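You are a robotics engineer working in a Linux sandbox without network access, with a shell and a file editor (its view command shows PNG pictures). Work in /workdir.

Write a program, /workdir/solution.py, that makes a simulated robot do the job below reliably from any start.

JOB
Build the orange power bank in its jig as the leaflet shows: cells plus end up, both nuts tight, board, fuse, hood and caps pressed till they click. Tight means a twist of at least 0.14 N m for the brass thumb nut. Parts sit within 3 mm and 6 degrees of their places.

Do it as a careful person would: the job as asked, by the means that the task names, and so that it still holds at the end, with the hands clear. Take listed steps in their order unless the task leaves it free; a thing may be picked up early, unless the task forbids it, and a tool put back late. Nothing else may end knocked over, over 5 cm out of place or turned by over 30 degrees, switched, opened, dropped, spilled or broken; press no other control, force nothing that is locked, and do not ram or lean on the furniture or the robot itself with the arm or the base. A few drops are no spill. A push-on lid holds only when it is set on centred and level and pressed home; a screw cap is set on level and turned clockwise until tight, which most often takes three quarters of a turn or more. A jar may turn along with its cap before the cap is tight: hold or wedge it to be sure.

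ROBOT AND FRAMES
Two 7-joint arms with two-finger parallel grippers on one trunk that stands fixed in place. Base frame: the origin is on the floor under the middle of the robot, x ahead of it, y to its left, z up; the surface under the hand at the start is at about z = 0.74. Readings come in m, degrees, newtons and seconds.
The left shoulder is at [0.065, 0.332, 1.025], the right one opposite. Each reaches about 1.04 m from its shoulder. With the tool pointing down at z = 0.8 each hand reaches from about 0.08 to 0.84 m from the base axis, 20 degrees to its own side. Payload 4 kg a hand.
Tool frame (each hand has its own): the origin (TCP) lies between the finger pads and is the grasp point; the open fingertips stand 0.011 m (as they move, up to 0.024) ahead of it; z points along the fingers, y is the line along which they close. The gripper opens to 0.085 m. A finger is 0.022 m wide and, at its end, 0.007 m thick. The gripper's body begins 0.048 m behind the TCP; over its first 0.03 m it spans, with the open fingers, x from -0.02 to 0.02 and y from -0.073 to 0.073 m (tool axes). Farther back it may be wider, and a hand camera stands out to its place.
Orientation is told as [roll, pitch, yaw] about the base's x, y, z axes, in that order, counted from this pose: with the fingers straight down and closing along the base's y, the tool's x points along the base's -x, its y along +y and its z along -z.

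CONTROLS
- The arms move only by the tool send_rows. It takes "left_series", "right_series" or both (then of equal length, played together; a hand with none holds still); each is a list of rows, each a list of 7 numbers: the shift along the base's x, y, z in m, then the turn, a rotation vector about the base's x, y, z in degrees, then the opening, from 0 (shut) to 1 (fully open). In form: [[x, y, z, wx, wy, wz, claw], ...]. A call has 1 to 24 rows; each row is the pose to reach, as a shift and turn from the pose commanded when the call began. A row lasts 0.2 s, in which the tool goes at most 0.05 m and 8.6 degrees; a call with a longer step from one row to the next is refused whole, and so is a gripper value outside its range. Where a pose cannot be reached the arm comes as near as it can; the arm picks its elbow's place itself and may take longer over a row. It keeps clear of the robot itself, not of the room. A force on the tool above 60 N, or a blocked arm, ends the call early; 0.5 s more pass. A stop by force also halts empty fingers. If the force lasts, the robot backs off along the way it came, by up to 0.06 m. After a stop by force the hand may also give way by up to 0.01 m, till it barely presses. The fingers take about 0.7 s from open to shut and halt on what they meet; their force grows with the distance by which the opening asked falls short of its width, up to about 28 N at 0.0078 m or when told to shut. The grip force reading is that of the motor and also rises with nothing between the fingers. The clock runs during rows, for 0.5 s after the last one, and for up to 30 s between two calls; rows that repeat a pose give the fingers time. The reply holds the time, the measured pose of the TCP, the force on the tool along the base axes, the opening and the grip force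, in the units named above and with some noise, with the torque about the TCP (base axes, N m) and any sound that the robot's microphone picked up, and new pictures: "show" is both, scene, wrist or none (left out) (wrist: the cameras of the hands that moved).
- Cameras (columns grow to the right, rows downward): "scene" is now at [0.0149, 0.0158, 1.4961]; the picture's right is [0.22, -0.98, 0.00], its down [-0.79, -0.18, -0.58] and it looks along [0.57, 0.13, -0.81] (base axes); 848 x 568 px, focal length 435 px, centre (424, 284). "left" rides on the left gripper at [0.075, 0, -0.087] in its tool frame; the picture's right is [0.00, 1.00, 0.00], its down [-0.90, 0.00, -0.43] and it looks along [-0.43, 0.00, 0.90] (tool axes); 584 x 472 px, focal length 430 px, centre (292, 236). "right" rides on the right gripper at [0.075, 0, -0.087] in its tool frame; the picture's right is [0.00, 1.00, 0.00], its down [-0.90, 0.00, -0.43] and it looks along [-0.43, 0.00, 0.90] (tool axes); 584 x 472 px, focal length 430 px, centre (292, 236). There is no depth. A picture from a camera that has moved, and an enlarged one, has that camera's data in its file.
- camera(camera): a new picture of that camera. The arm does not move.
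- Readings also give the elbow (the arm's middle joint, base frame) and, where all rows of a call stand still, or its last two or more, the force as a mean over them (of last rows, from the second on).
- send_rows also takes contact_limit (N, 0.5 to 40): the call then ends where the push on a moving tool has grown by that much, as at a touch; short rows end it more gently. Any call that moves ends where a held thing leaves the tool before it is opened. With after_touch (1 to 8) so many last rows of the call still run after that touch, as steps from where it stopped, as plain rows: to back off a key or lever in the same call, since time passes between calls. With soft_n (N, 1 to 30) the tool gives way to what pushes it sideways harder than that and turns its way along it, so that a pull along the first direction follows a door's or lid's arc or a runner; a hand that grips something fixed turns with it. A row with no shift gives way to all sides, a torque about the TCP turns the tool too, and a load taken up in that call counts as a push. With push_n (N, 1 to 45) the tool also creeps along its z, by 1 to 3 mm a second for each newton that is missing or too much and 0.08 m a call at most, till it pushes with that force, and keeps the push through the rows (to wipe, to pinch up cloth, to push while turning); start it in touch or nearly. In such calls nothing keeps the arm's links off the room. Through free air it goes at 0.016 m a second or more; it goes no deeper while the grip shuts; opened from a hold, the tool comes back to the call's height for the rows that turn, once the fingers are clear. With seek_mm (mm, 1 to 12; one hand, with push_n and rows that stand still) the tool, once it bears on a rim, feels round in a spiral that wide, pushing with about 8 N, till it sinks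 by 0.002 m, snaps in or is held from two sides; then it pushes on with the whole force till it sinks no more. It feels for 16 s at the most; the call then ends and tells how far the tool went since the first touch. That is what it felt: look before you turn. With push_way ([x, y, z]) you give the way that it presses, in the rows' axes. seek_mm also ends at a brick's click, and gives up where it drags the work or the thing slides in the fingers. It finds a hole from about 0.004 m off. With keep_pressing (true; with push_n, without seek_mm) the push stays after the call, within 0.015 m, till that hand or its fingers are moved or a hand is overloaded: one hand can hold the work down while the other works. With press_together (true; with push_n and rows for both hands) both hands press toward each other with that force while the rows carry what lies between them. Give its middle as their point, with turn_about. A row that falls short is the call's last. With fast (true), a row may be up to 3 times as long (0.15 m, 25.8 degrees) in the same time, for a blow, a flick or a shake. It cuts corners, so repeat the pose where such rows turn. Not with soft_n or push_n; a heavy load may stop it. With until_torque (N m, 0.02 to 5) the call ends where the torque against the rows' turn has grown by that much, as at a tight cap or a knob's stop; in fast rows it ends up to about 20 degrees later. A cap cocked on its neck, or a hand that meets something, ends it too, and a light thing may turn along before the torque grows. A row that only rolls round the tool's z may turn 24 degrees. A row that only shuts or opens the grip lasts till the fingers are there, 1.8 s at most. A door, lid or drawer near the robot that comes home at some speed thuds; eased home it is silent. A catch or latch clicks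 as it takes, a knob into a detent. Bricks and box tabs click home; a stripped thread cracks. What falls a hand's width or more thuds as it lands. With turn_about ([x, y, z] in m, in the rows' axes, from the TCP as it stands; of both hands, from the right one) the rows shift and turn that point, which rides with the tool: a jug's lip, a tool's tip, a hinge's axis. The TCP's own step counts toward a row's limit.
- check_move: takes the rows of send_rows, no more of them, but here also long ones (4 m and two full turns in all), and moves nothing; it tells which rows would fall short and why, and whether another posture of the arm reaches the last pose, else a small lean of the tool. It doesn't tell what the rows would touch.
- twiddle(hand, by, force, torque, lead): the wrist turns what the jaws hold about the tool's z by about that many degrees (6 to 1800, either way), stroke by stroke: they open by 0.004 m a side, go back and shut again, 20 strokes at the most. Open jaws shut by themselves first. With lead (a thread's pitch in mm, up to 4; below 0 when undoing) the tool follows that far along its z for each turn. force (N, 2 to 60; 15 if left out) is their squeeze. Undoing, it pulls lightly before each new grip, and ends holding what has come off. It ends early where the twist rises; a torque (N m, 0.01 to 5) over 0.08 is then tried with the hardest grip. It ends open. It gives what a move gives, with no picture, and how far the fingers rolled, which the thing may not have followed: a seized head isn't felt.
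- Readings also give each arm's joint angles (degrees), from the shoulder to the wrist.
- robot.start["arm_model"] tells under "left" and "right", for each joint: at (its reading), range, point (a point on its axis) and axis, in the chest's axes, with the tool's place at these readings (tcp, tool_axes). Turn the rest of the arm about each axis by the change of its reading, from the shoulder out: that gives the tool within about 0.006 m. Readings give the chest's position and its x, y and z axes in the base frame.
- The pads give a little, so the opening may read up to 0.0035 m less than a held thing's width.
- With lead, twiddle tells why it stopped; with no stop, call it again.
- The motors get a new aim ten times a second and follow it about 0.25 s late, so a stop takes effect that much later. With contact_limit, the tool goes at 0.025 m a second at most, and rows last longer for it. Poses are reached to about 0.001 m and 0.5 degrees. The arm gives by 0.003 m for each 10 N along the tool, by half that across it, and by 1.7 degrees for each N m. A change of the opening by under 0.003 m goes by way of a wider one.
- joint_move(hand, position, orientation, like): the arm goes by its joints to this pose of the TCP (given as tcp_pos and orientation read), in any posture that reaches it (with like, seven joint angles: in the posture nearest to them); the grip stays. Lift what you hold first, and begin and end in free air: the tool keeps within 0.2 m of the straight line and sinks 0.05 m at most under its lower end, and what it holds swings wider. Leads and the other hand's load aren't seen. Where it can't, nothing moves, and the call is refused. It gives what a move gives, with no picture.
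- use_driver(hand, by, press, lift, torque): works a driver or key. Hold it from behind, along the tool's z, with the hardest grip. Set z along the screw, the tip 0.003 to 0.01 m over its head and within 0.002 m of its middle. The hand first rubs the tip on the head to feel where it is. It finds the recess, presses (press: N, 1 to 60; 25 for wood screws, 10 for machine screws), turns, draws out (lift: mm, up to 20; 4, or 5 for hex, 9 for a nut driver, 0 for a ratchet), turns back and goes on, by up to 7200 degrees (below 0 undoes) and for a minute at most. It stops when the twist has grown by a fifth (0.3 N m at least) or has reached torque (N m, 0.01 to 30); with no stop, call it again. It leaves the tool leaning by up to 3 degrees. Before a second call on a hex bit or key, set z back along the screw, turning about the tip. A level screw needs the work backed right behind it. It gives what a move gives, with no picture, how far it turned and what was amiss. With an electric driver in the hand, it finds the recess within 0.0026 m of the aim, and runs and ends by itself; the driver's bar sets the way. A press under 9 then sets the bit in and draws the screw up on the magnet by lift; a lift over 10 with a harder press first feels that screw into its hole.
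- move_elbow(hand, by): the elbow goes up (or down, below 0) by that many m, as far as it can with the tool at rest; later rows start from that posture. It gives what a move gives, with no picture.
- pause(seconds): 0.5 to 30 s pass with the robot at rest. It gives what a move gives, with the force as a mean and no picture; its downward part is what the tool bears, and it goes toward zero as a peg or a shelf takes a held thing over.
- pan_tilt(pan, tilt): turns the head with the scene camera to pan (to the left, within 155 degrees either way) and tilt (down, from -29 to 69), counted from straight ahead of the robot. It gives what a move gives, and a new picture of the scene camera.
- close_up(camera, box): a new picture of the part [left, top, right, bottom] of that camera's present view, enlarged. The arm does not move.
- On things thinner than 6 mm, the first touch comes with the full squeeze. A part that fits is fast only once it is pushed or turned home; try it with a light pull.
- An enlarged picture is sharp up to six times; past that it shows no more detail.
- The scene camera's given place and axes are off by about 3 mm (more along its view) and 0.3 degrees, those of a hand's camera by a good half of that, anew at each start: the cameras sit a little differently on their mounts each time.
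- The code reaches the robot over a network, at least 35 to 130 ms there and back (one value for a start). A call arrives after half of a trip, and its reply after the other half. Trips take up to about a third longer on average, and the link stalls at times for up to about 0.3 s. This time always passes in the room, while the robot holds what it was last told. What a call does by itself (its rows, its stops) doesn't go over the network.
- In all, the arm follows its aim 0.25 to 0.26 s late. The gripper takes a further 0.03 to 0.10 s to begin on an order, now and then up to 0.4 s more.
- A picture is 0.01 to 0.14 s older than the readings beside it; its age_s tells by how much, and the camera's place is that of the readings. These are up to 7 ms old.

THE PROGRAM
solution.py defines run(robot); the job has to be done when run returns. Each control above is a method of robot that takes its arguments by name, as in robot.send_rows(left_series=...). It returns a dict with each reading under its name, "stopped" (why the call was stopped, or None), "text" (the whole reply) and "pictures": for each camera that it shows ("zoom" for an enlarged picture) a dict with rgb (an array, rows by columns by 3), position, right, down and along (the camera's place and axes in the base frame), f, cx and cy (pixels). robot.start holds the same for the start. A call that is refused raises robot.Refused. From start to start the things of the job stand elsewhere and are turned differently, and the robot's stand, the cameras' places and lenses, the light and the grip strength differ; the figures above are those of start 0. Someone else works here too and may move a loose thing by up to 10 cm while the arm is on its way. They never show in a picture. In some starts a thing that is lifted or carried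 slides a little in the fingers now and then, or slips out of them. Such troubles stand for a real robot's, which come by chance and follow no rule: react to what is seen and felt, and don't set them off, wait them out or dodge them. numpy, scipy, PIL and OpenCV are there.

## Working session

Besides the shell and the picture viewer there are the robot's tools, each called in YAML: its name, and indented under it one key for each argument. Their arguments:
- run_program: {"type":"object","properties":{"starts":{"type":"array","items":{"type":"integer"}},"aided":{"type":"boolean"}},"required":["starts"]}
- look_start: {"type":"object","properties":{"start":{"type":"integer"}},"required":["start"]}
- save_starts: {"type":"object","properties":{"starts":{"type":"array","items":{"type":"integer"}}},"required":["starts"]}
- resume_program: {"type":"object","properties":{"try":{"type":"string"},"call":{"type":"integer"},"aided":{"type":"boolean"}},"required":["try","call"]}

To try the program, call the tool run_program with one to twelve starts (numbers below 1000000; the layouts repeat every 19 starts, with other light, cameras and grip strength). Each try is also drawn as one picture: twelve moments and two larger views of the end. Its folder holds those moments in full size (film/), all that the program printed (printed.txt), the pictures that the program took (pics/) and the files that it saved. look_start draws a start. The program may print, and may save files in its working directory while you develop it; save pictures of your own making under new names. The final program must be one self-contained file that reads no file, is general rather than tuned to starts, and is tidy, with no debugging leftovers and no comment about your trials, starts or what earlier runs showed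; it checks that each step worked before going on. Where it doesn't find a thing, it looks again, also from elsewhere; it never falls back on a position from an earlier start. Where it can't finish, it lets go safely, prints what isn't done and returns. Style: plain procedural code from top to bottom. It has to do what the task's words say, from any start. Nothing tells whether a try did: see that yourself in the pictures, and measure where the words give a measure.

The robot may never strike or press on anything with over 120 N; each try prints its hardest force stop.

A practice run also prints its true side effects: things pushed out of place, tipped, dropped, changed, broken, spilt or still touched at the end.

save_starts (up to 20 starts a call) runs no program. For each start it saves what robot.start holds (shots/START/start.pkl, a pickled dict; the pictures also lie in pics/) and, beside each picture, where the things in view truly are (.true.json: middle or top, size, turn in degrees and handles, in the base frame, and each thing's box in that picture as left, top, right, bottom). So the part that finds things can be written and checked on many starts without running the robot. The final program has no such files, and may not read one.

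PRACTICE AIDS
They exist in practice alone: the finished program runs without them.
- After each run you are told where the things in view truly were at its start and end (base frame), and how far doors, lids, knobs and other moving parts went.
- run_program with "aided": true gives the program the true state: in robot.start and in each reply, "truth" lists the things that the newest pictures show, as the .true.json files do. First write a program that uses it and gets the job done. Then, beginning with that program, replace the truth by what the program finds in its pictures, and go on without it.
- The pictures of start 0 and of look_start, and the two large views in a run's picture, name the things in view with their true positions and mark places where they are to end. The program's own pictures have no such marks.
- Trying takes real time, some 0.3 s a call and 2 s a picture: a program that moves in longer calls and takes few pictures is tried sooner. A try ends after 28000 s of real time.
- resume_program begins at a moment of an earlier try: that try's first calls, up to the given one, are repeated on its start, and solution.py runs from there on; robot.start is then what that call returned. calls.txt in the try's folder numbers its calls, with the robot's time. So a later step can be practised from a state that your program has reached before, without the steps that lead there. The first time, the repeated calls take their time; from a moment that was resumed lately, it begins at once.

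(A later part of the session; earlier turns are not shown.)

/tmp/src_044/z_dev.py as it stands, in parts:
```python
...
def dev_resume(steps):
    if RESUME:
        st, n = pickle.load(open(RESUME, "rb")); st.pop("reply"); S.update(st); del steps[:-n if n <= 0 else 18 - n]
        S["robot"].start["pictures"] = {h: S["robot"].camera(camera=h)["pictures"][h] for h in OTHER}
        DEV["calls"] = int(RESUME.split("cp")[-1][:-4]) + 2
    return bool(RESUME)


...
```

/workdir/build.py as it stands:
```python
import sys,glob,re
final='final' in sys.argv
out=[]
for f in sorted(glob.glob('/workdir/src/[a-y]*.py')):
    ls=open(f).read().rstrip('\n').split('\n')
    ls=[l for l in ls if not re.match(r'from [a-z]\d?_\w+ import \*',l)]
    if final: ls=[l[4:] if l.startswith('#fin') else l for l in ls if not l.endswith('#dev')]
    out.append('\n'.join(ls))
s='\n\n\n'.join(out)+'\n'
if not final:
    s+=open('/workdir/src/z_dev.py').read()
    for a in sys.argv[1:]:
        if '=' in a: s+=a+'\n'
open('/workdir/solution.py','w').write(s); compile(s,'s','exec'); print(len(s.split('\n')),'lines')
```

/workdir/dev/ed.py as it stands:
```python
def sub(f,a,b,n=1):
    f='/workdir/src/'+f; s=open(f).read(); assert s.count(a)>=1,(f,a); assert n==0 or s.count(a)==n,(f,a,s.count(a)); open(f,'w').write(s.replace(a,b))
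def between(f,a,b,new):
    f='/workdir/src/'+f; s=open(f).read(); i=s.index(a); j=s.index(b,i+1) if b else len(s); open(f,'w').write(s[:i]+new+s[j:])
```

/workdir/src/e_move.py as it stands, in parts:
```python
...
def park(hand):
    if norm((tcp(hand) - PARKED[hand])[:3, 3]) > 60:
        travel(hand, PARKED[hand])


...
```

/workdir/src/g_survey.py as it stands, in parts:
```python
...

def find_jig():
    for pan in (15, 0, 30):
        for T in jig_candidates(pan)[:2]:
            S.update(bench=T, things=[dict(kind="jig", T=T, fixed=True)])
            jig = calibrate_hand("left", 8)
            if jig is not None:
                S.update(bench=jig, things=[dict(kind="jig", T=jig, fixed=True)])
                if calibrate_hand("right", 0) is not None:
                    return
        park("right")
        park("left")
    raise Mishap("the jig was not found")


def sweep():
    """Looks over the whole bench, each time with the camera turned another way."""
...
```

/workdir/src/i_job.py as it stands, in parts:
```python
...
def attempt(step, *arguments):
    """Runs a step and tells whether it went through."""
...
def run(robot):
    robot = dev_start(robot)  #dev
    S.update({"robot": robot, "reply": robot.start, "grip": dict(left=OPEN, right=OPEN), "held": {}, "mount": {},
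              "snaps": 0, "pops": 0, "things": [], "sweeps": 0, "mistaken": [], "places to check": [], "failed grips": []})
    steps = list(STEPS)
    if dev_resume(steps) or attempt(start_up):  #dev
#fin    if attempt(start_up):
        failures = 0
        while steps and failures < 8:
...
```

```bash
cd /workdir/dev; cat > /tmp/e61.py <<'EOF'
from ed import *
sub('g_survey.py','''    for pan in (15, 0, 30):
        for T in''','''    for pan in (15, 0, 30):
        park("right")
        park("left")
        for T in''')
sub('g_survey.py','''                    return
        park("right")
        park("left")
''','''                    return
''')
sub('i_job.py','''    find_jig()
    sweep()
''','''    find_jig()
''')
sub('i_job.py','''    if dev_resume(steps) or attempt(start_up):  #dev
#fin    if attempt(start_up):
''','''    if dev_resume(steps) or attempt(start_up) or attempt(find_jig):  #dev
#fin    if attempt(start_up) or attempt(find_jig):
''')
EOF
PYTHONPATH=. python /tmp/e61.py; cd ..; cat src/z_dev.py | sed -n 1,75p
```

```text
# ================================================================ development helpers
import os, pickle, time, sys
cv2.setNumThreads(1)
np.set_printoptions(precision=1, suppress=True, linewidth=200)
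DEV = dict(n=0, calls=0, log=None)
RESUME = None
STOP_AFTER = None
MAX_TIME = 2600
MAX_TROUBLES = 9


class Enough(Exception):
    pass


class Counting:
    def __init__(self, robot): self._r = robot
    def __getattr__(self, name):
        a = getattr(self._r, name)
        if name in ("start", "Refused"): return a
        def call(**kw):
            r = a(**kw); DEV["calls"] += 1; return r
        return call


def dev_start(robot):
    DEV.update(t0=time.time(), log=open("log.txt", "w"))
    os.makedirs("v", exist_ok=True)
    g = globals(); p = print
    def both(*a):
        p(f"[{S['reply']['time_s']:.0f}s]", *a); dev_print("!!", *a); DEV["troubles"] = DEV.get("troubles", 0) + 1
    g["print"] = both
    return Counting(robot)


def dev_print(*a):
    DEV["log"].write(f"{S['reply']['time_s']:.0f} #{DEV['calls']} " + " ".join(str(x) for x in a) + "\n"); DEV["log"].flush()


def dev_note(reply):
    extra = [l for l in reply["text"].split("\n") if not l.startswith(("time_s", "left_", "right_", "chest", "head pan")) and "joints allow" not in l and "changed by as much" not in l and "torque grew" not in l]
    extra = [l for l in extra if not l.startswith(("stops so far", "hardest press")) and l.strip()]
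    if extra: dev_print("  >", " | ".join(extra)[:300])
    if "bench" in S and S["mount"]:
        room = wall_gap(1000 * np.array(reply["left_elbow"]))
        if room < DEV.get("elbow", 130) - 5: DEV["elbow"] = room; dev_print(f"  elbow room {room:.0f}", reply["left_joint angles"])
    if reply["time_s"] > DEV.setdefault("start", reply["time_s"]) + MAX_TIME or DEV.get("troubles", 0) > MAX_TROUBLES:
        raise Enough


def dev_pic(hand, shot, pic):
    pic["jpg"] = cv2.imencode(".png", shot["rgb"])[1]; pic["tool"] = tcp(hand); pic["op"] = opening(hand)


def dev_pack(pics):
    return [{k: v for k, v in p.items() if k not in ("log", "masks", "covered")} for p in pics]


def dev_state():
    st = {k: v for k, v in S.items() if k not in ("robot", "reply", "dbg")}
    st["things"] = [{k: v for k, v in t.items() if k != "pics"} for t in S["things"]]
    st["reply"] = {k: v for k, v in S["reply"].items() if k != "pictures"}
    return st


def dev_show(what, kind, T, pics, text):
    DEV["n"] += 1
    L = on_bench(T)
    dev_print(f"  {what} v{DEV['n']}", kind, text, apply(L, SHAPES[kind]["middle"]), f"yaw {heading(L[:, 0]):.1f} tilt {tilt(L):.1f}")
    pickle.dump(dict(what=what, items=[(kind, T)], pics=dev_pack(pics), S=dev_state()), open(f"v/{DEV['n']}.pkl", "wb"))


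def dev_stock(pics):
```

```bash
cd /workdir/dev; cat > /tmp/e62.py <<'EOF'
from ed import *
sub('i_job.py','''    if dev_resume(steps) or attempt(start_up) or attempt(find_jig):  #dev
#fin    if attempt(start_up) or attempt(find_jig):
''','''    if dev_resume(steps) or any(attempt(start_up) for _ in range(2)):  #dev
#fin    if any(attempt(start_up) for _ in range(2)):
''')
EOF
PYTHONPATH=. python /tmp/e62.py; cd ..; python build.py final; cp solution.py /tmp/final_1.py; tail -26 solution.py; grep -n -A14 "^def find_jig" solution.py; python -c "import solution"; rm -rf __pycache__
```

```text
1670 lines
def empty_hands():
    for hand in list(S["held"]):
        put_down(hand)


def start_up():
    swing("right", PARKED["right"])
    move("left", frame([330, 270, 1030], tcp("left")[:3, :3]))
    swing("left", PARKED["left"])
    find_jig()


def run(robot):
    S.update({"robot": robot, "reply": robot.start, "grip": dict(left=OPEN, right=OPEN), "held": {}, "mount": {},
              "snaps": 0, "pops": 0, "things": [], "sweeps": 0, "mistaken": [], "places to check": [], "failed grips": []})
    steps = list(STEPS)
    if any(attempt(start_up) for _ in range(2)):
        failures = 0
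        while steps and failures < 8:
            if attempt(empty_hands) and attempt(fit_part, *steps[0]):
                steps, failures, S["failed grips"] = steps[1:], 0, []
            else:
                failures += 1
    for step, *arguments in ([empty_hands], [park, "right"], [park, "left"]) if S["things"] else ():
        attempt(step, *arguments)
    print("Not done: " + ", ".join(kind for kind, _ in dict.fromkeys(steps)) + "." if steps else "The power bank is built.")
1147:def find_jig():
1148-    for pan in (15, 0, 30):
1149-        park("right")
1150-        park("left")
1151-        for T in jig_candidates(pan)[:2]:
1152-            S.update(bench=T, things=[dict(kind="jig", T=T, fixed=True)])
1153-            jig = calibrate_hand("left", 8)
1154-            if jig is not None:
1155-                S.update(bench=jig, things=[dict(kind="jig", T=jig, fixed=True)])
1156-                if calibrate_hand("right", 0) is not None:
1157-                    return
1158-    raise Mishap("the jig was not found")
1159-
1160-
1161-def sweep():
```

run_program:
  starts: [81,82,84,86,88,89,90,92,93,94,95,96]

```text
start 81: the program ran to its end; ended at 1557 s after 999 calls; force stops 0; side effects: none; picture: runs/046_start81/film.png
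truly, at the start (base frame, m): teal cell middle [0.736, 0.39, 0.775], turned -130.0 degrees; teal cell middle [0.736, 0.35, 0.775], turned -93.0 degrees; teal cell middle [0.736, 0.31, 0.775], turned -56.0 degrees; teal cell middle [0.736, 0.27, 0.775], turned -19.0 degrees; teal cell middle [0.694, 0.39, 0.775], turned 18.0 degrees; teal cell middle [0.694, 0.35, 0.775], turned 55.0 degrees; teal cell middle [0.694, 0.31, 0.775], turned 92.0 degrees; teal cell middle [0.694, 0.27, 0.775], turned 129.0 degrees; white cell spacer middle [0.457, 0.045, 0.746], turned -55.0 degrees; red contact plate middle [0.432, 0.308, 0.748], turned -75.0 degrees; brass thumb nut middle [0.585, 0.011, 0.745], turned 64.0 degrees; brass thumb nut middle [0.728, 0.156, 0.745], turned -56.0 degrees; blue control board middle [0.627, 0.309, 0.756], turned -83.0 degrees; yellow fuse middle [0.541, -0.148, 0.743], turned 51.0 degrees; orange hood middle [0.686, -0.02, 0.771], turned -90.0 degrees; blue button cap middle [0.683, 0.107, 0.746], turned -39.0 degrees
truly, at the end (base frame, m): blue control board middle [0.591, 0.154, 0.831], turned -90.0 degrees; yellow fuse middle [0.602, 0.154, 0.833], turned 90.0 degrees; orange hood middle [0.59, 0.155, 0.814], turned -90.0 degrees; blue button cap middle [0.582, 0.155, 0.847], turned 55.0 degrees; black dust cap middle [0.582, 0.179, 0.847], turned -90.0 degrees; black dust cap middle [0.582, 0.131, 0.847], turned -90.0 degrees; red press pad middle [0.59, -0.29, 0.744], turned 0.0 degrees; black cell case middle [0.59, 0.155, 0.783], turned -90.0 degrees; blue phone body middle [0.59, -0.62, 0.744], turned 0.0 degrees
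The power bank is built.

start 82: the program ran to its end; ended at 1565 s after 992 calls; force stops 0; side effects: none; picture: runs/046_start82/film.png
truly, at the start (base frame, m): teal cell middle [0.686, 0.39, 0.775], turned -130.0 degrees; teal cell middle [0.686, 0.35, 0.775], turned -93.0 degrees; teal cell middle [0.686, 0.31, 0.775], turned -56.0 degrees; teal cell middle [0.686, 0.27, 0.775], turned -19.0 degrees; teal cell middle [0.644, 0.39, 0.775], turned 18.0 degrees; teal cell middle [0.644, 0.35, 0.775], turned 55.0 degrees; teal cell middle [0.644, 0.31, 0.775], turned 92.0 degrees; teal cell middle [0.644, 0.27, 0.775], turned 129.0 degrees; white cell spacer middle [0.406, -0.021, 0.746], turned -109.0 degrees; red contact plate middle [0.48, 0.396, 0.755], turned 64.0 degrees; brass thumb nut middle [0.636, 0.178, 0.745], turned 15.0 degrees; blue control board middle [0.57, 0.339, 0.757], turned -87.0 degrees; yellow fuse middle [0.491, -0.066, 0.743], turned 70.0 degrees; orange hood middle [0.655, 0.02, 0.771], turned 106.0 degrees; blue button cap middle [0.624, 0.127, 0.746], turned 12.0 degrees; black dust cap middle [0.556, 0.042, 0.746], turned -50.0 degrees
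truly, at the end (base frame, m): blue control board middle [0.54, 0.154, 0.831], turned -90.0 degrees; orange hood middle [0.54, 0.155, 0.814], turned -90.0 degrees; blue button cap middle [0.532, 0.155, 0.847], turned 59.0 degrees; black dust cap middle [0.532, 0.131, 0.847], turned -90.0 degrees; black dust cap middle [0.532, 0.179, 0.847], turned -90.0 degrees; red press pad middle [0.54, -0.29, 0.744], turned 0.0 degrees; black cell case middle [0.54, 0.155, 0.783], turned -90.0 degrees; blue phone body middle [0.54, -0.62, 0.744], turned 0.0 degrees; red press pad middle [0.54, -0.203, 0.744], turned 0.0 degrees
Trouble: the fingers did not get hold of the blue cap.
The power bank is built.

start 84: the program ran to its end; ended at 1864 s after 1150 calls; force stops 0; side effects: none; picture: runs/046_start84/film.png
truly, at the start (base frame, m): teal cell middle [0.686, 0.39, 0.775], turned -130.0 degrees; teal cell middle [0.686, 0.35, 0.775], turned -93.0 degrees; teal cell middle [0.686, 0.31, 0.775], turned -56.0 degrees; teal cell middle [0.686, 0.27, 0.775], turned -19.0 degrees; teal cell middle [0.644, 0.39, 0.775], turned 18.0 degrees; teal cell middle [0.644, 0.35, 0.775], turned 55.0 degrees; teal cell middle [0.644, 0.31, 0.775], turned 92.0 degrees; teal cell middle [0.644, 0.27, 0.775], turned 129.0 degrees; white cell spacer middle [0.442, -0.059, 0.746], turned -67.0 degrees; red contact plate middle [0.398, 0.164, 0.748], turned -102.0 degrees; brass thumb nut middle [0.589, -0.139, 0.745], turned 175.0 degrees; brass thumb nut middle [0.638, -0.152, 0.745], turned -67.0 degrees; blue control board middle [0.551, 0.392, 0.754], turned -90.0 degrees; yellow fuse middle [0.527, -0.018, 0.743], turned -59.0 degrees; orange hood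 middle [0.675, -0.046, 0.771], turned 165.0 degrees; blue button cap middle [0.572, 0.056, 0.747], turned 5.0 degrees
truly, at the end (base frame, m): teal cell middle [0.552, 0.118, 0.78], turned -125.0 degrees; teal cell middle [0.552, 0.191, 0.78], turned -64.0 degrees; teal cell middle [0.552, 0.168, 0.78], turned -75.0 degrees; teal cell middle [0.528, 0.191, 0.78], turned -35.0 degrees; teal cell middle [0.552, 0.143, 0.78], turned -11.0 degrees; teal cell middle [0.528, 0.143, 0.78], turned 25.0 degrees; teal cell middle [0.528, 0.119, 0.78], turned 74.0 degrees; teal cell middle [0.528, 0.167, 0.78], turned 161.0 degrees; red contact plate middle [0.54, 0.154, 0.821], turned -90.0 degrees; blue control board middle [0.54, 0.154, 0.831], turned -90.0 degrees; orange hood middle [0.54, 0.155, 0.814], turned -90.0 degrees; blue button cap middle [0.532, 0.155, 0.847], turned -170.0 degrees; black dust cap middle [0.532, 0.131, 0.847], turned -90.0 degrees; black dust cap middle [0.532, 0.179, 0.847], turned -90.0 degrees; red press pad middle [0.54, -0.29, 0.744], turned 0.0 degrees; black cell case middle [0.54, 0.155, 0.783], turned -90.0 degrees
Trouble: the cell slipped out of the left hand.
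The power bank is built.

start 86: the program ran to its end; ended at 1558 s after 990 calls; force stops 0; side effects: none; picture: runs/046_start86/film.png
truly, at the start (base frame, m): teal cell middle [0.686, 0.39, 0.775], turned -130.0 degrees; teal cell middle [0.686, 0.35, 0.775], turned -93.0 degrees; teal cell middle [0.686, 0.31, 0.775], turned -56.0 degrees; teal cell middle [0.686, 0.27, 0.775], turned -19.0 degrees; teal cell middle [0.569, 0.434, 0.772], turned 110.0 degrees; teal cell middle [0.644, 0.35, 0.775], turned 55.0 degrees; teal cell middle [0.644, 0.31, 0.775], turned 92.0 degrees; teal cell middle [0.644, 0.27, 0.775], turned 129.0 degrees; white cell spacer middle [0.409, 0.085, 0.746], turned -55.0 degrees; red contact plate middle [0.411, 0.313, 0.748], turned 99.0 degrees; brass thumb nut middle [0.718, 0.22, 0.745], turned 29.0 degrees; brass thumb nut middle [0.742, -0.106, 0.745], turned -157.0 degrees; blue control board middle [0.572, 0.325, 0.757], turned -89.0 degrees; yellow fuse middle [0.63, 0.178, 0.743], turned 33.0 degrees; orange hood middle [0.694, 0.032, 0.771], turned -123.0 degrees; blue button cap middle [0.497, 0.019, 0.746], turned 154.0 degrees
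truly, at the end (base frame, m): brass thumb nut middle [0.549, 0.098, 0.82], turned -130.0 degrees; blue control board middle [0.54, 0.155, 0.831], turned -90.0 degrees; orange hood middle [0.54, 0.155, 0.814], turned -90.0 degrees; blue button cap middle [0.532, 0.155, 0.847], turned -134.0 degrees; black dust cap middle [0.532, 0.131, 0.847], turned -90.0 degrees; black dust cap middle [0.532, 0.179, 0.847], turned 90.0 degrees; red press pad middle [0.54, -0.29, 0.744], turned 0.0 degrees; black cell case middle [0.54, 0.155, 0.783], turned -90.0 degrees; blue phone body middle [0.54, -0.62, 0.744], turned 0.0 degrees; red press pad middle [0.54, -0.203, 0.744], turned 0.0 degrees
The power bank is built.

start 88: the program ran to its end; ended at 1700 s after 1100 calls; force stops 0; side effects: none; picture: runs/046_start88/film.png
truly, at the start (base frame, m): teal cell middle [0.686, 0.39, 0.775], turned -130.0 degrees; teal cell middle [0.686, 0.35, 0.775], turned -93.0 degrees; teal cell middle [0.686, 0.31, 0.775], turned -56.0 degrees; teal cell middle [0.686, 0.27, 0.775], turned -19.0 degrees; teal cell middle [0.536, 0.45, 0.772], turned 51.0 degrees; teal cell middle [0.644, 0.35, 0.775], turned 55.0 degrees; teal cell middle [0.644, 0.31, 0.775], turned 92.0 degrees; teal cell middle [0.644, 0.27, 0.775], turned 129.0 degrees; white cell spacer middle [0.407, -0.021, 0.746], turned -99.0 degrees; red contact plate middle [0.379, 0.194, 0.748], turned 31.0 degrees; brass thumb nut middle [0.652, 0.183, 0.745], turned -53.0 degrees; brass thumb nut middle [0.735, -0.011, 0.745], turned 157.0 degrees; blue control board middle [0.574, 0.35, 0.757], turned -84.0 degrees; yellow fuse middle [0.486, -0.072, 0.743], turned 33.0 degrees; orange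 hood middle [0.685, 0.102, 0.771], turned -15.0 degrees; blue button cap middle [0.53, -0.126, 0.746], turned -44.0 degrees
truly, at the end (base frame, m): teal cell middle [0.552, 0.118, 0.78], turned -97.0 degrees; teal cell middle [0.552, 0.167, 0.78], turned -134.0 degrees; teal cell middle [0.527, 0.191, 0.78], turned -80.0 degrees; teal cell middle [0.527, 0.167, 0.78], turned -31.0 degrees; teal cell middle [0.552, 0.191, 0.78], turned 13.0 degrees; teal cell middle [0.552, 0.143, 0.78], turned 50.0 degrees; teal cell middle [0.528, 0.142, 0.78], turned 12.0 degrees; teal cell middle [0.528, 0.118, 0.78], turned 116.0 degrees; white cell spacer middle [0.54, 0.155, 0.807], turned -90.0 degrees; red contact plate middle [0.54, 0.155, 0.821], turned -90.0 degrees; brass thumb nut middle [0.549, 0.212, 0.82], turned -91.0 degrees; blue control board middle [0.54, 0.155, 0.831], turned -90.0 degrees; orange hood middle [0.54, 0.155, 0.814], turned -90.0 degrees; blue button cap middle [0.532, 0.155, 0.847], turned -31.0 degrees; black dust cap middle [0.532, 0.179, 0.847], turned -90.0 degrees; black dust cap middle [0.532, 0.131, 0.847], turned -90.0 degrees
Trouble: the cell slipped out of the left hand.
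Trouble: the cell slipped out of the left hand.
The power bank is built.

start 89: the program ran to its end; ended at 1580 s after 1025 calls; force stops 0; side effects: none; picture: runs/046_start89/film.png
truly, at the start (base frame, m): teal cell middle [0.686, 0.39, 0.775], turned -130.0 degrees; teal cell middle [0.686, 0.35, 0.775], turned -93.0 degrees; teal cell middle [0.686, 0.31, 0.775], turned -56.0 degrees; teal cell middle [0.686, 0.27, 0.775], turned -19.0 degrees; teal cell middle [0.644, 0.39, 0.775], turned 18.0 degrees; teal cell middle [0.644, 0.35, 0.775], turned 55.0 degrees; teal cell middle [0.644, 0.31, 0.775], turned 92.0 degrees; teal cell middle [0.644, 0.27, 0.775], turned 129.0 degrees; white cell spacer middle [0.505, -0.045, 0.746], turned -76.0 degrees; red contact plate middle [0.388, 0.199, 0.748], turned 77.0 degrees; brass thumb nut middle [0.741, 0.254, 0.745], turned 168.0 degrees; brass thumb nut middle [0.632, 0.229, 0.745], turned -113.0 degrees; blue control board middle [0.582, 0.389, 0.755], turned -94.0 degrees; yellow fuse middle [0.509, -0.007, 0.751], turned -7.0 degrees; orange hood middle [0.684, 0.095, 0.771], turned -12.0 degrees; blue button cap middle [0.654, 0.189, 0.746], turned 75.0 degrees
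truly, at the end (base frame, m): white cell spacer middle [0.54, 0.155, 0.807], turned -90.0 degrees; blue control board middle [0.541, 0.154, 0.831], turned -90.0 degrees; yellow fuse middle [0.552, 0.154, 0.833], turned -90.0 degrees; orange hood middle [0.54, 0.155, 0.814], turned -90.0 degrees; blue button cap middle [0.532, 0.155, 0.847], turned 14.0 degrees; black dust cap middle [0.532, 0.131, 0.847], turned -90.0 degrees; black dust cap middle [0.532, 0.179, 0.847], turned 90.0 degrees; red press pad middle [0.54, -0.29, 0.744], turned 0.0 degrees; black cell case middle [0.54, 0.155, 0.783], turned -90.0 degrees; blue phone body middle [0.54, -0.62, 0.744], turned 0.0 degrees; red press pad middle [0.54, -0.203, 0.744], turned 0.0 degrees
The power bank is built.

start 90: the program ran to its end; ended at 1920 s after 1194 calls; force stops 0; side effects: none; picture: runs/046_start90/film.png
truly, at the start (base frame, m): teal cell middle [0.736, 0.39, 0.775], turned -130.0 degrees; teal cell middle [0.736, 0.35, 0.775], turned -93.0 degrees; teal cell middle [0.736, 0.31, 0.775], turned -56.0 degrees; teal cell middle [0.736, 0.27, 0.775], turned -19.0 degrees; teal cell middle [0.671, 0.412, 0.772], turned -46.0 degrees; teal cell middle [0.694, 0.35, 0.775], turned 55.0 degrees; teal cell middle [0.694, 0.31, 0.775], turned 92.0 degrees; teal cell middle [0.694, 0.27, 0.775], turned 129.0 degrees; white cell spacer middle [0.463, -0.041, 0.746], turned -90.0 degrees; red contact plate middle [0.416, 0.316, 0.748], turned 11.0 degrees; brass thumb nut middle [0.769, 0.163, 0.745], turned 37.0 degrees; brass thumb nut middle [0.595, 0.006, 0.745], turned 168.0 degrees; blue control board middle [0.6, 0.397, 0.754], turned -90.0 degrees; yellow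 fuse middle [0.589, -0.139, 0.743], turned 117.0 degrees; orange hood middle [0.743, -0.057, 0.771], turned 133.0 degrees; black dust cap middle [0.474, -0.079, 0.753], turned 164.0 degrees
truly, at the end (base frame, m): white cell spacer middle [0.59, 0.155, 0.807], turned -90.0 degrees; red contact plate middle [0.59, 0.154, 0.821], turned -90.0 degrees; brass thumb nut middle [0.599, 0.098, 0.82], turned -12.0 degrees; blue control board middle [0.59, 0.154, 0.831], turned -90.0 degrees; orange hood middle [0.59, 0.155, 0.814], turned -90.0 degrees; blue button cap middle [0.582, 0.155, 0.847], turned -136.0 degrees; black dust cap middle [0.582, 0.179, 0.847], turned -90.0 degrees; black dust cap middle [0.582, 0.131, 0.847], turned -90.0 degrees; red press pad middle [0.59, -0.29, 0.744], turned 0.0 degrees; black cell case middle [0.59, 0.155, 0.783], turned -90.0 degrees; blue phone body middle [0.59, -0.62, 0.744], turned 0.0 degrees
Trouble: the hood slipped out of the left hand.
Trouble: the left arm was stopped: stopped in row 2 (left hand): the arm was blocked (forearm on something outside); the commanded pose is now the measured one.
Trouble: the left arm was stopped: stopped in row 2 (left hand): the arm was blocked (forearm on something outside); the commanded pose is now the measured one.
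The power bank is built.

start 92: the program ran to its end; ended at 1543 s after 1013 calls; force stops 0; side effects: none; picture: runs/046_start92/film.png
truly, at the start (base frame, m): teal cell middle [0.736, 0.44, 0.775], turned -130.0 degrees; teal cell middle [0.736, 0.4, 0.775], turned -93.0 degrees; teal cell middle [0.736, 0.36, 0.775], turned -56.0 degrees; teal cell middle [0.736, 0.32, 0.775], turned -19.0 degrees; teal cell middle [0.694, 0.44, 0.775], turned 18.0 degrees; teal cell middle [0.694, 0.4, 0.775], turned 55.0 degrees; teal cell middle [0.694, 0.36, 0.775], turned 92.0 degrees; teal cell middle [0.694, 0.32, 0.775], turned 129.0 degrees; white cell spacer middle [0.429, 0.117, 0.746], turned -96.0 degrees; red contact plate middle [0.512, 0.375, 0.754], turned 138.0 degrees; brass thumb nut middle [0.694, 0.222, 0.745], turned 25.0 degrees; brass thumb nut middle [0.766, 0.147, 0.745], turned -63.0 degrees; blue control board middle [0.622, 0.372, 0.757], turned -90.0 degrees; yellow fuse middle [0.67, 0.279, 0.743], turned -5.0 degrees; orange hood middle [0.705, 0.037, 0.771], turned 103.0 degrees; blue button cap middle [0.487, 0.048, 0.746], turned -165.0 degrees
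truly, at the end (base frame, m): blue control board middle [0.591, 0.205, 0.831], turned -90.0 degrees; orange hood middle [0.59, 0.205, 0.814], turned -90.0 degrees; blue button cap middle [0.582, 0.205, 0.847], turned -163.0 degrees; black dust cap middle [0.582, 0.181, 0.847], turned -90.0 degrees; black dust cap middle [0.582, 0.229, 0.847], turned -90.0 degrees; black cell case middle [0.59, 0.205, 0.783], turned -90.0 degrees; blue phone body middle [0.59, -0.57, 0.744], turned 0.0 degrees; red press pad middle [0.59, -0.24, 0.744], turned 0.0 degrees
The power bank is built.

start 93: the program ran to its end; ended at 1496 s after 994 calls; force stops 0; side effects: none; picture: runs/046_start93/film.png
truly, at the start (base frame, m): teal cell middle [0.686, 0.39, 0.775], turned -130.0 degrees; teal cell middle [0.686, 0.35, 0.775], turned -93.0 degrees; teal cell middle [0.686, 0.31, 0.775], turned -56.0 degrees; teal cell middle [0.686, 0.27, 0.775], turned -19.0 degrees; teal cell middle [0.644, 0.39, 0.775], turned 18.0 degrees; teal cell middle [0.644, 0.35, 0.775], turned 55.0 degrees; teal cell middle [0.644, 0.31, 0.775], turned 92.0 degrees; teal cell middle [0.644, 0.27, 0.775], turned 129.0 degrees; white cell spacer middle [0.39, 0.083, 0.746], turned -65.0 degrees; red contact plate middle [0.377, 0.338, 0.748], turned -149.0 degrees; brass thumb nut middle [0.634, 0.106, 0.745], turned -150.0 degrees; brass thumb nut middle [0.691, 0.174, 0.745], turned 112.0 degrees; blue control board middle [0.559, 0.392, 0.755], turned -96.0 degrees; yellow fuse middle [0.493, 0.025, 0.743], turned 166.0 degrees; orange hood middle [0.648, -0.083, 0.771], turned -92.0 degrees; blue button cap middle [0.54, 0.04, 0.746], turned -171.0 degrees
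truly, at the end (base frame, m): teal cell middle [0.528, 0.191, 0.78], turned 62.0 degrees; white cell spacer middle [0.54, 0.155, 0.807], turned -90.0 degrees; red contact plate middle [0.54, 0.154, 0.821], turned -90.0 degrees; blue control board middle [0.54, 0.154, 0.831], turned -90.0 degrees; orange hood middle [0.54, 0.155, 0.814], turned -90.0 degrees; blue button cap middle [0.532, 0.155, 0.847], turned -141.0 degrees; black dust cap middle [0.532, 0.131, 0.847], turned -90.0 degrees; black dust cap middle [0.532, 0.179, 0.847], turned -90.0 degrees; red press pad middle [0.54, -0.29, 0.744], turned 0.0 degrees; black cell case middle [0.54, 0.155, 0.783], turned -90.0 degrees; blue phone body middle [0.54, -0.62, 0.744], turned 0.0 degrees; red press pad middle [0.54, -0.203, 0.744], turned 0.0 degrees
Trouble: the fingers did not get hold of the plate.
The power bank is built.

start 94: the program ran to its end; ended at 1575 s after 1034 calls; force stops 0; side effects: none; picture: runs/046_start94/film.png
truly, at the start (base frame, m): teal cell middle [0.686, 0.39, 0.775], turned -130.0 degrees; teal cell middle [0.686, 0.35, 0.775], turned -93.0 degrees; teal cell middle [0.686, 0.31, 0.775], turned -56.0 degrees; teal cell middle [0.686, 0.27, 0.775], turned -19.0 degrees; teal cell middle [0.644, 0.39, 0.775], turned 18.0 degrees; teal cell middle [0.644, 0.35, 0.775], turned 55.0 degrees; teal cell middle [0.644, 0.31, 0.775], turned 92.0 degrees; teal cell middle [0.644, 0.27, 0.775], turned 129.0 degrees; white cell spacer middle [0.441, 0.033, 0.746], turned -71.0 degrees; red contact plate middle [0.33, 0.289, 0.748], turned 113.0 degrees; brass thumb nut middle [0.664, 0.106, 0.745], turned -106.0 degrees; brass thumb nut middle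 [0.628, 0.215, 0.745], turned 116.0 degrees; blue control board middle [0.57, 0.365, 0.757], turned -86.0 degrees; yellow fuse middle [0.333, -0.026, 0.743], turned 124.0 degrees; orange hood middle [0.673, -0.051, 0.771], turned 140.0 degrees; blue button cap middle [0.545, -0.128, 0.746], turned 79.0 degrees
truly, at the end (base frame, m): blue control board middle [0.54, 0.154, 0.831], turned -90.0 degrees; orange hood middle [0.54, 0.155, 0.814], turned -90.0 degrees; blue button cap middle [0.532, 0.155, 0.847], turned 14.0 degrees; black dust cap middle [0.532, 0.179, 0.847], turned -90.0 degrees; black dust cap middle [0.532, 0.131, 0.847], turned -90.0 degrees; red press pad middle [0.54, -0.29, 0.744], turned 0.0 degrees; black cell case middle [0.54, 0.155, 0.783], turned -90.0 degrees; blue phone body middle [0.54, -0.62, 0.744], turned 0.0 degrees; red press pad middle [0.54, -0.203, 0.744], turned 0.0 degrees
Trouble: the board slipped out of the left hand.
Trouble: the fingers did not get hold of the blue cap.
The power bank is built.

start 95: the program ran to its end; ended at 1477 s after 976 calls; force stops 0; side effects: none; picture: runs/046_start95/film.png
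truly, at the start (base frame, m): teal cell middle [0.686, 0.39, 0.775], turned -130.0 degrees; teal cell middle [0.686, 0.35, 0.775], turned -93.0 degrees; teal cell middle [0.686, 0.31, 0.775], turned -56.0 degrees; teal cell middle [0.686, 0.27, 0.775], turned -19.0 degrees; teal cell middle [0.63, 0.439, 0.772], turned 158.0 degrees; teal cell middle [0.644, 0.35, 0.775], turned 55.0 degrees; teal cell middle [0.644, 0.31, 0.775], turned 92.0 degrees; teal cell middle [0.644, 0.27, 0.775], turned 129.0 degrees; white cell spacer middle [0.451, -0.019, 0.746], turned -84.0 degrees; red contact plate middle [0.399, 0.218, 0.748], turned -175.0 degrees; brass thumb nut middle [0.738, 0.125, 0.745], turned 82.0 degrees; brass thumb nut middle [0.642, -0.118, 0.745], turned -170.0 degrees; blue control board middle [0.564, 0.338, 0.757], turned -79.0 degrees; yellow fuse middle [0.477, -0.097, 0.743], turned -20.0 degrees; orange hood middle [0.682, -0.002, 0.771], turned -86.0 degrees; blue button cap middle [0.654, 0.14, 0.746], turned -62.0 degrees
truly, at the end (base frame, m): white cell spacer middle [0.54, 0.155, 0.807], turned -90.0 degrees; brass thumb nut middle [0.549, 0.212, 0.82], turned -139.0 degrees; blue control board middle [0.54, 0.154, 0.831], turned -90.0 degrees; yellow fuse middle [0.551, 0.154, 0.833], turned 90.0 degrees; orange hood middle [0.54, 0.155, 0.814], turned -90.0 degrees; blue button cap middle [0.532, 0.155, 0.847], turned 0.0 degrees; black dust cap middle [0.532, 0.179, 0.847], turned -90.0 degrees; black dust cap middle [0.532, 0.131, 0.847], turned -90.0 degrees; red press pad middle [0.54, -0.29, 0.744], turned 0.0 degrees; black cell case middle [0.54, 0.155, 0.783], turned -90.0 degrees; blue phone body middle [0.54, -0.62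, 0.744], turned 0.0 degrees; red press pad middle [0.54, -0.203, 0.744], turned 0.0 degrees
The power bank is built.

start 96: the program ran to its end; ended at 1432 s after 931 calls; force stops 0; side effects: none; picture: runs/046_start96/film.png
truly, at the start (base frame, m): teal cell middle [0.736, 0.44, 0.775], turned -130.0 degrees; teal cell middle [0.736, 0.4, 0.775], turned -93.0 degrees; teal cell middle [0.736, 0.36, 0.775], turned -56.0 degrees; teal cell middle [0.736, 0.32, 0.775], turned -19.0 degrees; teal cell middle [0.474, 0.344, 0.772], turned -76.0 degrees; teal cell middle [0.694, 0.4, 0.775], turned 55.0 degrees; teal cell middle [0.694, 0.36, 0.775], turned 92.0 degrees; teal cell middle [0.694, 0.32, 0.775], turned 129.0 degrees; white cell spacer middle [0.509, 0.02, 0.746], turned -91.0 degrees; red contact plate middle [0.47, 0.175, 0.748], turned -35.0 degrees; brass thumb nut middle [0.705, 0.088, 0.745], turned -146.0 degrees; brass thumb nut middle [0.738, 0.251, 0.745], turned -131.0 degrees; blue control board middle [0.622, 0.371, 0.757], turned -95.0 degrees; yellow fuse middle [0.569, -0.028, 0.743], turned -104.0 degrees; orange hood middle [0.691, -0.026, 0.771], turned -102.0 degrees; blue button cap middle [0.663, 0.1, 0.746], turned -171.0 degrees
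truly, at the end (base frame, m): white cell spacer middle [0.59, 0.205, 0.807], turned -90.0 degrees; brass thumb nut middle [0.599, 0.262, 0.82], turned -160.0 degrees; blue control board middle [0.59, 0.204, 0.831], turned -90.0 degrees; yellow fuse middle [0.601, 0.204, 0.833], turned -90.0 degrees; orange hood middle [0.59, 0.205, 0.814], turned -90.0 degrees; blue button cap middle [0.582, 0.205, 0.847], turned -92.0 degrees; black dust cap middle [0.582, 0.181, 0.847], turned -90.0 degrees; black dust cap middle [0.582, 0.229, 0.847], turned 89.0 degrees; black cell case middle [0.59, 0.205, 0.783], turned -90.0 degrees; blue phone body middle [0.59, -0.57, 0.744], turned 0.0 degrees; red press pad middle [0.59, -0.24, 0.744], turned 0.0 degrees
The power bank is built.
```

```bash
cd /workdir; cmp solution.py /tmp/final_1.py && echo same; ls runs/046_start90 runs/046_start90/film; ls runs/046_start90/pics | wc -l; cat runs/046_start90/printed.txt; tail -330 runs/046_start90/calls.txt | awk '{printf "%s:%s:%s ", $1, $2, substr($4,1,5)} END{print ""}' | cut -c1-5000
```

```text
same
runs/046_start90:
calls.txt
film
film.png
pics
printed.txt
solution.py

runs/046_start90/film:
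00_0s.png
01_66s.png
02_112s.png
03_204s.png
04_324s.png
05_445s.png
06_681s.png
07_896s.png
08_1103s.png
09_1357s.png
10_1587s.png
11_1920s.png
298
Trouble: the hood slipped out of the left hand.
Trouble: the left arm was stopped: stopped in row 2 (left hand): the arm was blocked (forearm on something outside); the commanded pose is now the measured one.
Trouble: the left arm was stopped: stopped in row 2 (left hand): the arm was blocked (forearm on something outside); the commanded pose is now the measured one.
The power bank is built.
865:1319.0:send_ 866:1319.7:send_ 867:1322.3:send_ 868:1323.3:pause 869:1323.4:close 870:1324.8:send_ 871:1328.1:joint 872:1328.9:send_ 873:1329.9:pause 874:1330.0:close 875:1332.7:send_ 876:1334.2:send_ 877:1335.3:pause 878:1335.4:close 879:1336.5:send_ 880:1337.2:send_ 881:1338.0:send_ 882:1340.7:send_ 883:1341.7:send_ 884:1343.2:send_ 885:1345.5:send_ 886:1347.5:send_ 887:1350.2:send_ 888:1351.3:pause 889:1351.3:camer 890:1352.7:send_ 891:1355.7:joint 892:1356.6:send_ 893:1357.7:pause 894:1357.7:camer 895:1359.2:send_ 896:1364.7:joint 897:1365.6:send_ 898:1366.7:pause 899:1366.8:camer 900:1370.8:send_ 901:1373.6:joint 902:1374.5:send_ 903:1375.5:pause 904:1375.6:close 905:1377.1:send_ 906:1380.4:joint 907:1381.1:send_ 908:1382.2:pause 909:1382.2:close 910:1384.0:send_ 911:1391.9:joint 912:1392.7:send_ 913:1393.7:pause 914:1393.8:close 915:1400.1:joint 916:1401.2:pause 917:1401.2:close 918:1404.8:joint 919:1405.8:pause 920:1405.9:close 921:1409.6:joint 922:1410.3:send_ 923:1411.4:pause 924:1411.5:close 925:1431.1:send_ 926:1436.0:joint 927:1440.4:send_ 928:1441.9:send_ 929:1442.9:pause 930:1443.0:close 931:1444.2:send_ 932:1445.0:send_ 933:1448.2:send_ 934:1449.1:send_ 935:1450.6:send_ 936:1452.9:send_ 937:1454.5:send_ 938:1460.3:joint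 939:1461.1:send_ 940:1465.6:joint 941:1466.5:send_ 942:1467.6:move_ 943:1468.6:send_ 944:1469.4:move_ 945:1473.8:joint 946:1479.5:joint 947:1480.8:send_ 948:1484.0:send_ 949:1485.0:send_ 950:1486.1:send_ 951:1487.6:send_ 952:1493.6:joint 953:1496.7:joint 954:1497.4:send_ 955:1498.5:pause 956:1498.5:close 957:1506.6:joint 958:1507.4:send_ 959:1508.5:pause 960:1508.5:close 961:1510.3:send_ 962:1513.3:joint 963:1514.1:send_ 964:1515.1:pause 965:1515.2:close 966:1516.7:send_ 967:1522.5:joint 968:1524.0:send_ 969:1525.0:pause 970:1525.1:close 971:1526.7:send_ 972:1530.6:joint 973:1531.6:pause 974:1531.7:close 975:1534.9:joint 976:1535.6:send_ 977:1536.7:pause 978:1536.7:close 979:1557.7:joint 980:1562.5:joint 981:1563.5:send_ 982:1564.5:pause 983:1564.6:close 984:1565.9:send_ 985:1566.7:send_ 986:1569.0:send_ 987:1570.2:send_ 988:1571.6:send_ 989:1574.0:send_ 990:1575.5:send_ 991:1581.0:joint 992:1585.9:joint 993:1586.9:send_ 994:1588.1:move_ 995:1589.0:send_ 996:1589.9:move_ 997:1595.0:joint 998:1600.5:joint 999:1601.8:send_ 1000:1604.9:send_ 1001:1605.9:send_ 1002:1606.8:send_ 1003:1608.4:send_ 1004:1613.2:joint 1005:1616.1:joint 1006:1616.9:send_ 1007:1617.9:pause 1008:1618.0:close 1009:1626.0:joint 1010:1626.8:send_ 1011:1627.8:pause 1012:1627.9:close 1013:1629.7:send_ 1014:1632.7:joint 1015:1633.6:send_ 1016:1634.7:pause 1017:1634.7:close 1018:1636.2:send_ 1019:1641.9:joint 1020:1642.6:send_ 1021:1643.7:pause 1022:1643.8:close 1023:1645.2:send_ 1024:1649.1:joint 1025:1650.1:pause 1026:1650.2:close 1027:1653.4:joint 1028:1654.1:send_ 1029:1655.2:pause 1030:1655.2:close 1031:1671.8:send_ 1032:1674.5:joint 1033:1679.3:joint 1034:1680.2:send_ 1035:1681.3:pause 1036:1681.3:close 1037:1682.6:send_ 1038:1683.3:send_ 1039:1685.7:send_ 1040:1687.0:send_ 1041:1688.6:send_ 1042:1691.0:send_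 1043:1692.5:send_ 1044:1698.0:joint 1045:1702.9:joint 1046:1703.7:send_ 1047:1704.7:pause 1048:1704.8:close 1049:1705.8:pause 1050:1705.9:close 1051:1708.7:send_ 1052:1709.4:send_ 1053:1710.2:send_ 1054:1712.5:send_ 1055:1713.8:send_ 1056:1714.6:send_ 1057:1715.3:send_ 1058:1716.8:send_ 1059:1717.8:send_ 1060:1718.7:send_ 1061:1719.7:send_ 1062:1724.9:joint 1063:1725.9:send_ 1064:1730.5:joint 1065:1731.6:send_ 1066:1732.6:pause 1067:1732.7:close 1068:1733.9:send_ 1069:1734.6:send_ 1070:1738.4:send_ 1071:1740.2:send_ 1072:1740.9:send_ 1073:1742.6:send_ 1074:1743.8:send_ 1075:1745.6:send_ 1076:1747.1:send_ 1077:1749.5:send_ 1078:1750.2:send_ 1079:1751.3:pause 1080:1751.3:close 1081:1753.0:send_ 1082:1756.1:joint 1083:1757.2:send_ 1084:1758.3:pause 1085:1758.3:close 1086:1760.1:send_ 1087:1762.8:joint 1088:1764.0:send_ 1089:1765.0:pause 1090:1765.1:close 1091:1769.0:send_ 1092:1771.9:joint 1093:1773.2:send_ 1094:1774.3:pause 1095:1774.4:close 1096:1775.8:send_ 1097:1776.5:send_ 1098:1777.3:send_ 1099:1778.7:send_ 1100:1779.6:send_ 1101:1780.6:send_ 1102:1782.9:send_ 1103:1784.6:send_ 1104:1789.5:joint 1105:1790.6:send_ 1106:1791.6:pause 1107:1791.7:close 1108:1792.8:send_ 1109:1793.6:send_ 1110:1794.3:send_ 1111:1795.1:send_ 1112:1795.9:send_ 1113:1797.5:send_ 1114:1798.6:send_ 1115:1800.5:send_ 1116:1801.3:send_ 1117:1804.5:send_ 1118:1806.0:send_ 1119:1807.0:pause 1120:1807.1:close 1121:1808.7:send_ 1122:1813.2:joint 1123:1814.3:send_ 1124:1815.4:pause 1125:1815.5:close 1126:1817.3:send_ 1127:1825.2:joint 1128:1826.3:send_ 1129:1827.4:pause 1130:1827.4:close 1131:1831.0:send_ 1132:1838.0:joint 1133:1839.3:send_ 1134:1840.4:pause 1135:1840.5:close 1136:1841.8:send_ 1137:1842.5:send_ 1138:1843.3:send_ 1139:1844.1:send_ 1140:1844.9:send_ 1141:1846.4:send_ 1142:1847.4:send_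 1143:1848.1:send_ 1144:1848.9:send_ 1145:1849.8:send_ 1146:1852.2:send_ 1147:1854.0:send_ 1148:1858.7:joint 1149:1859.7:send_ 1150:
```

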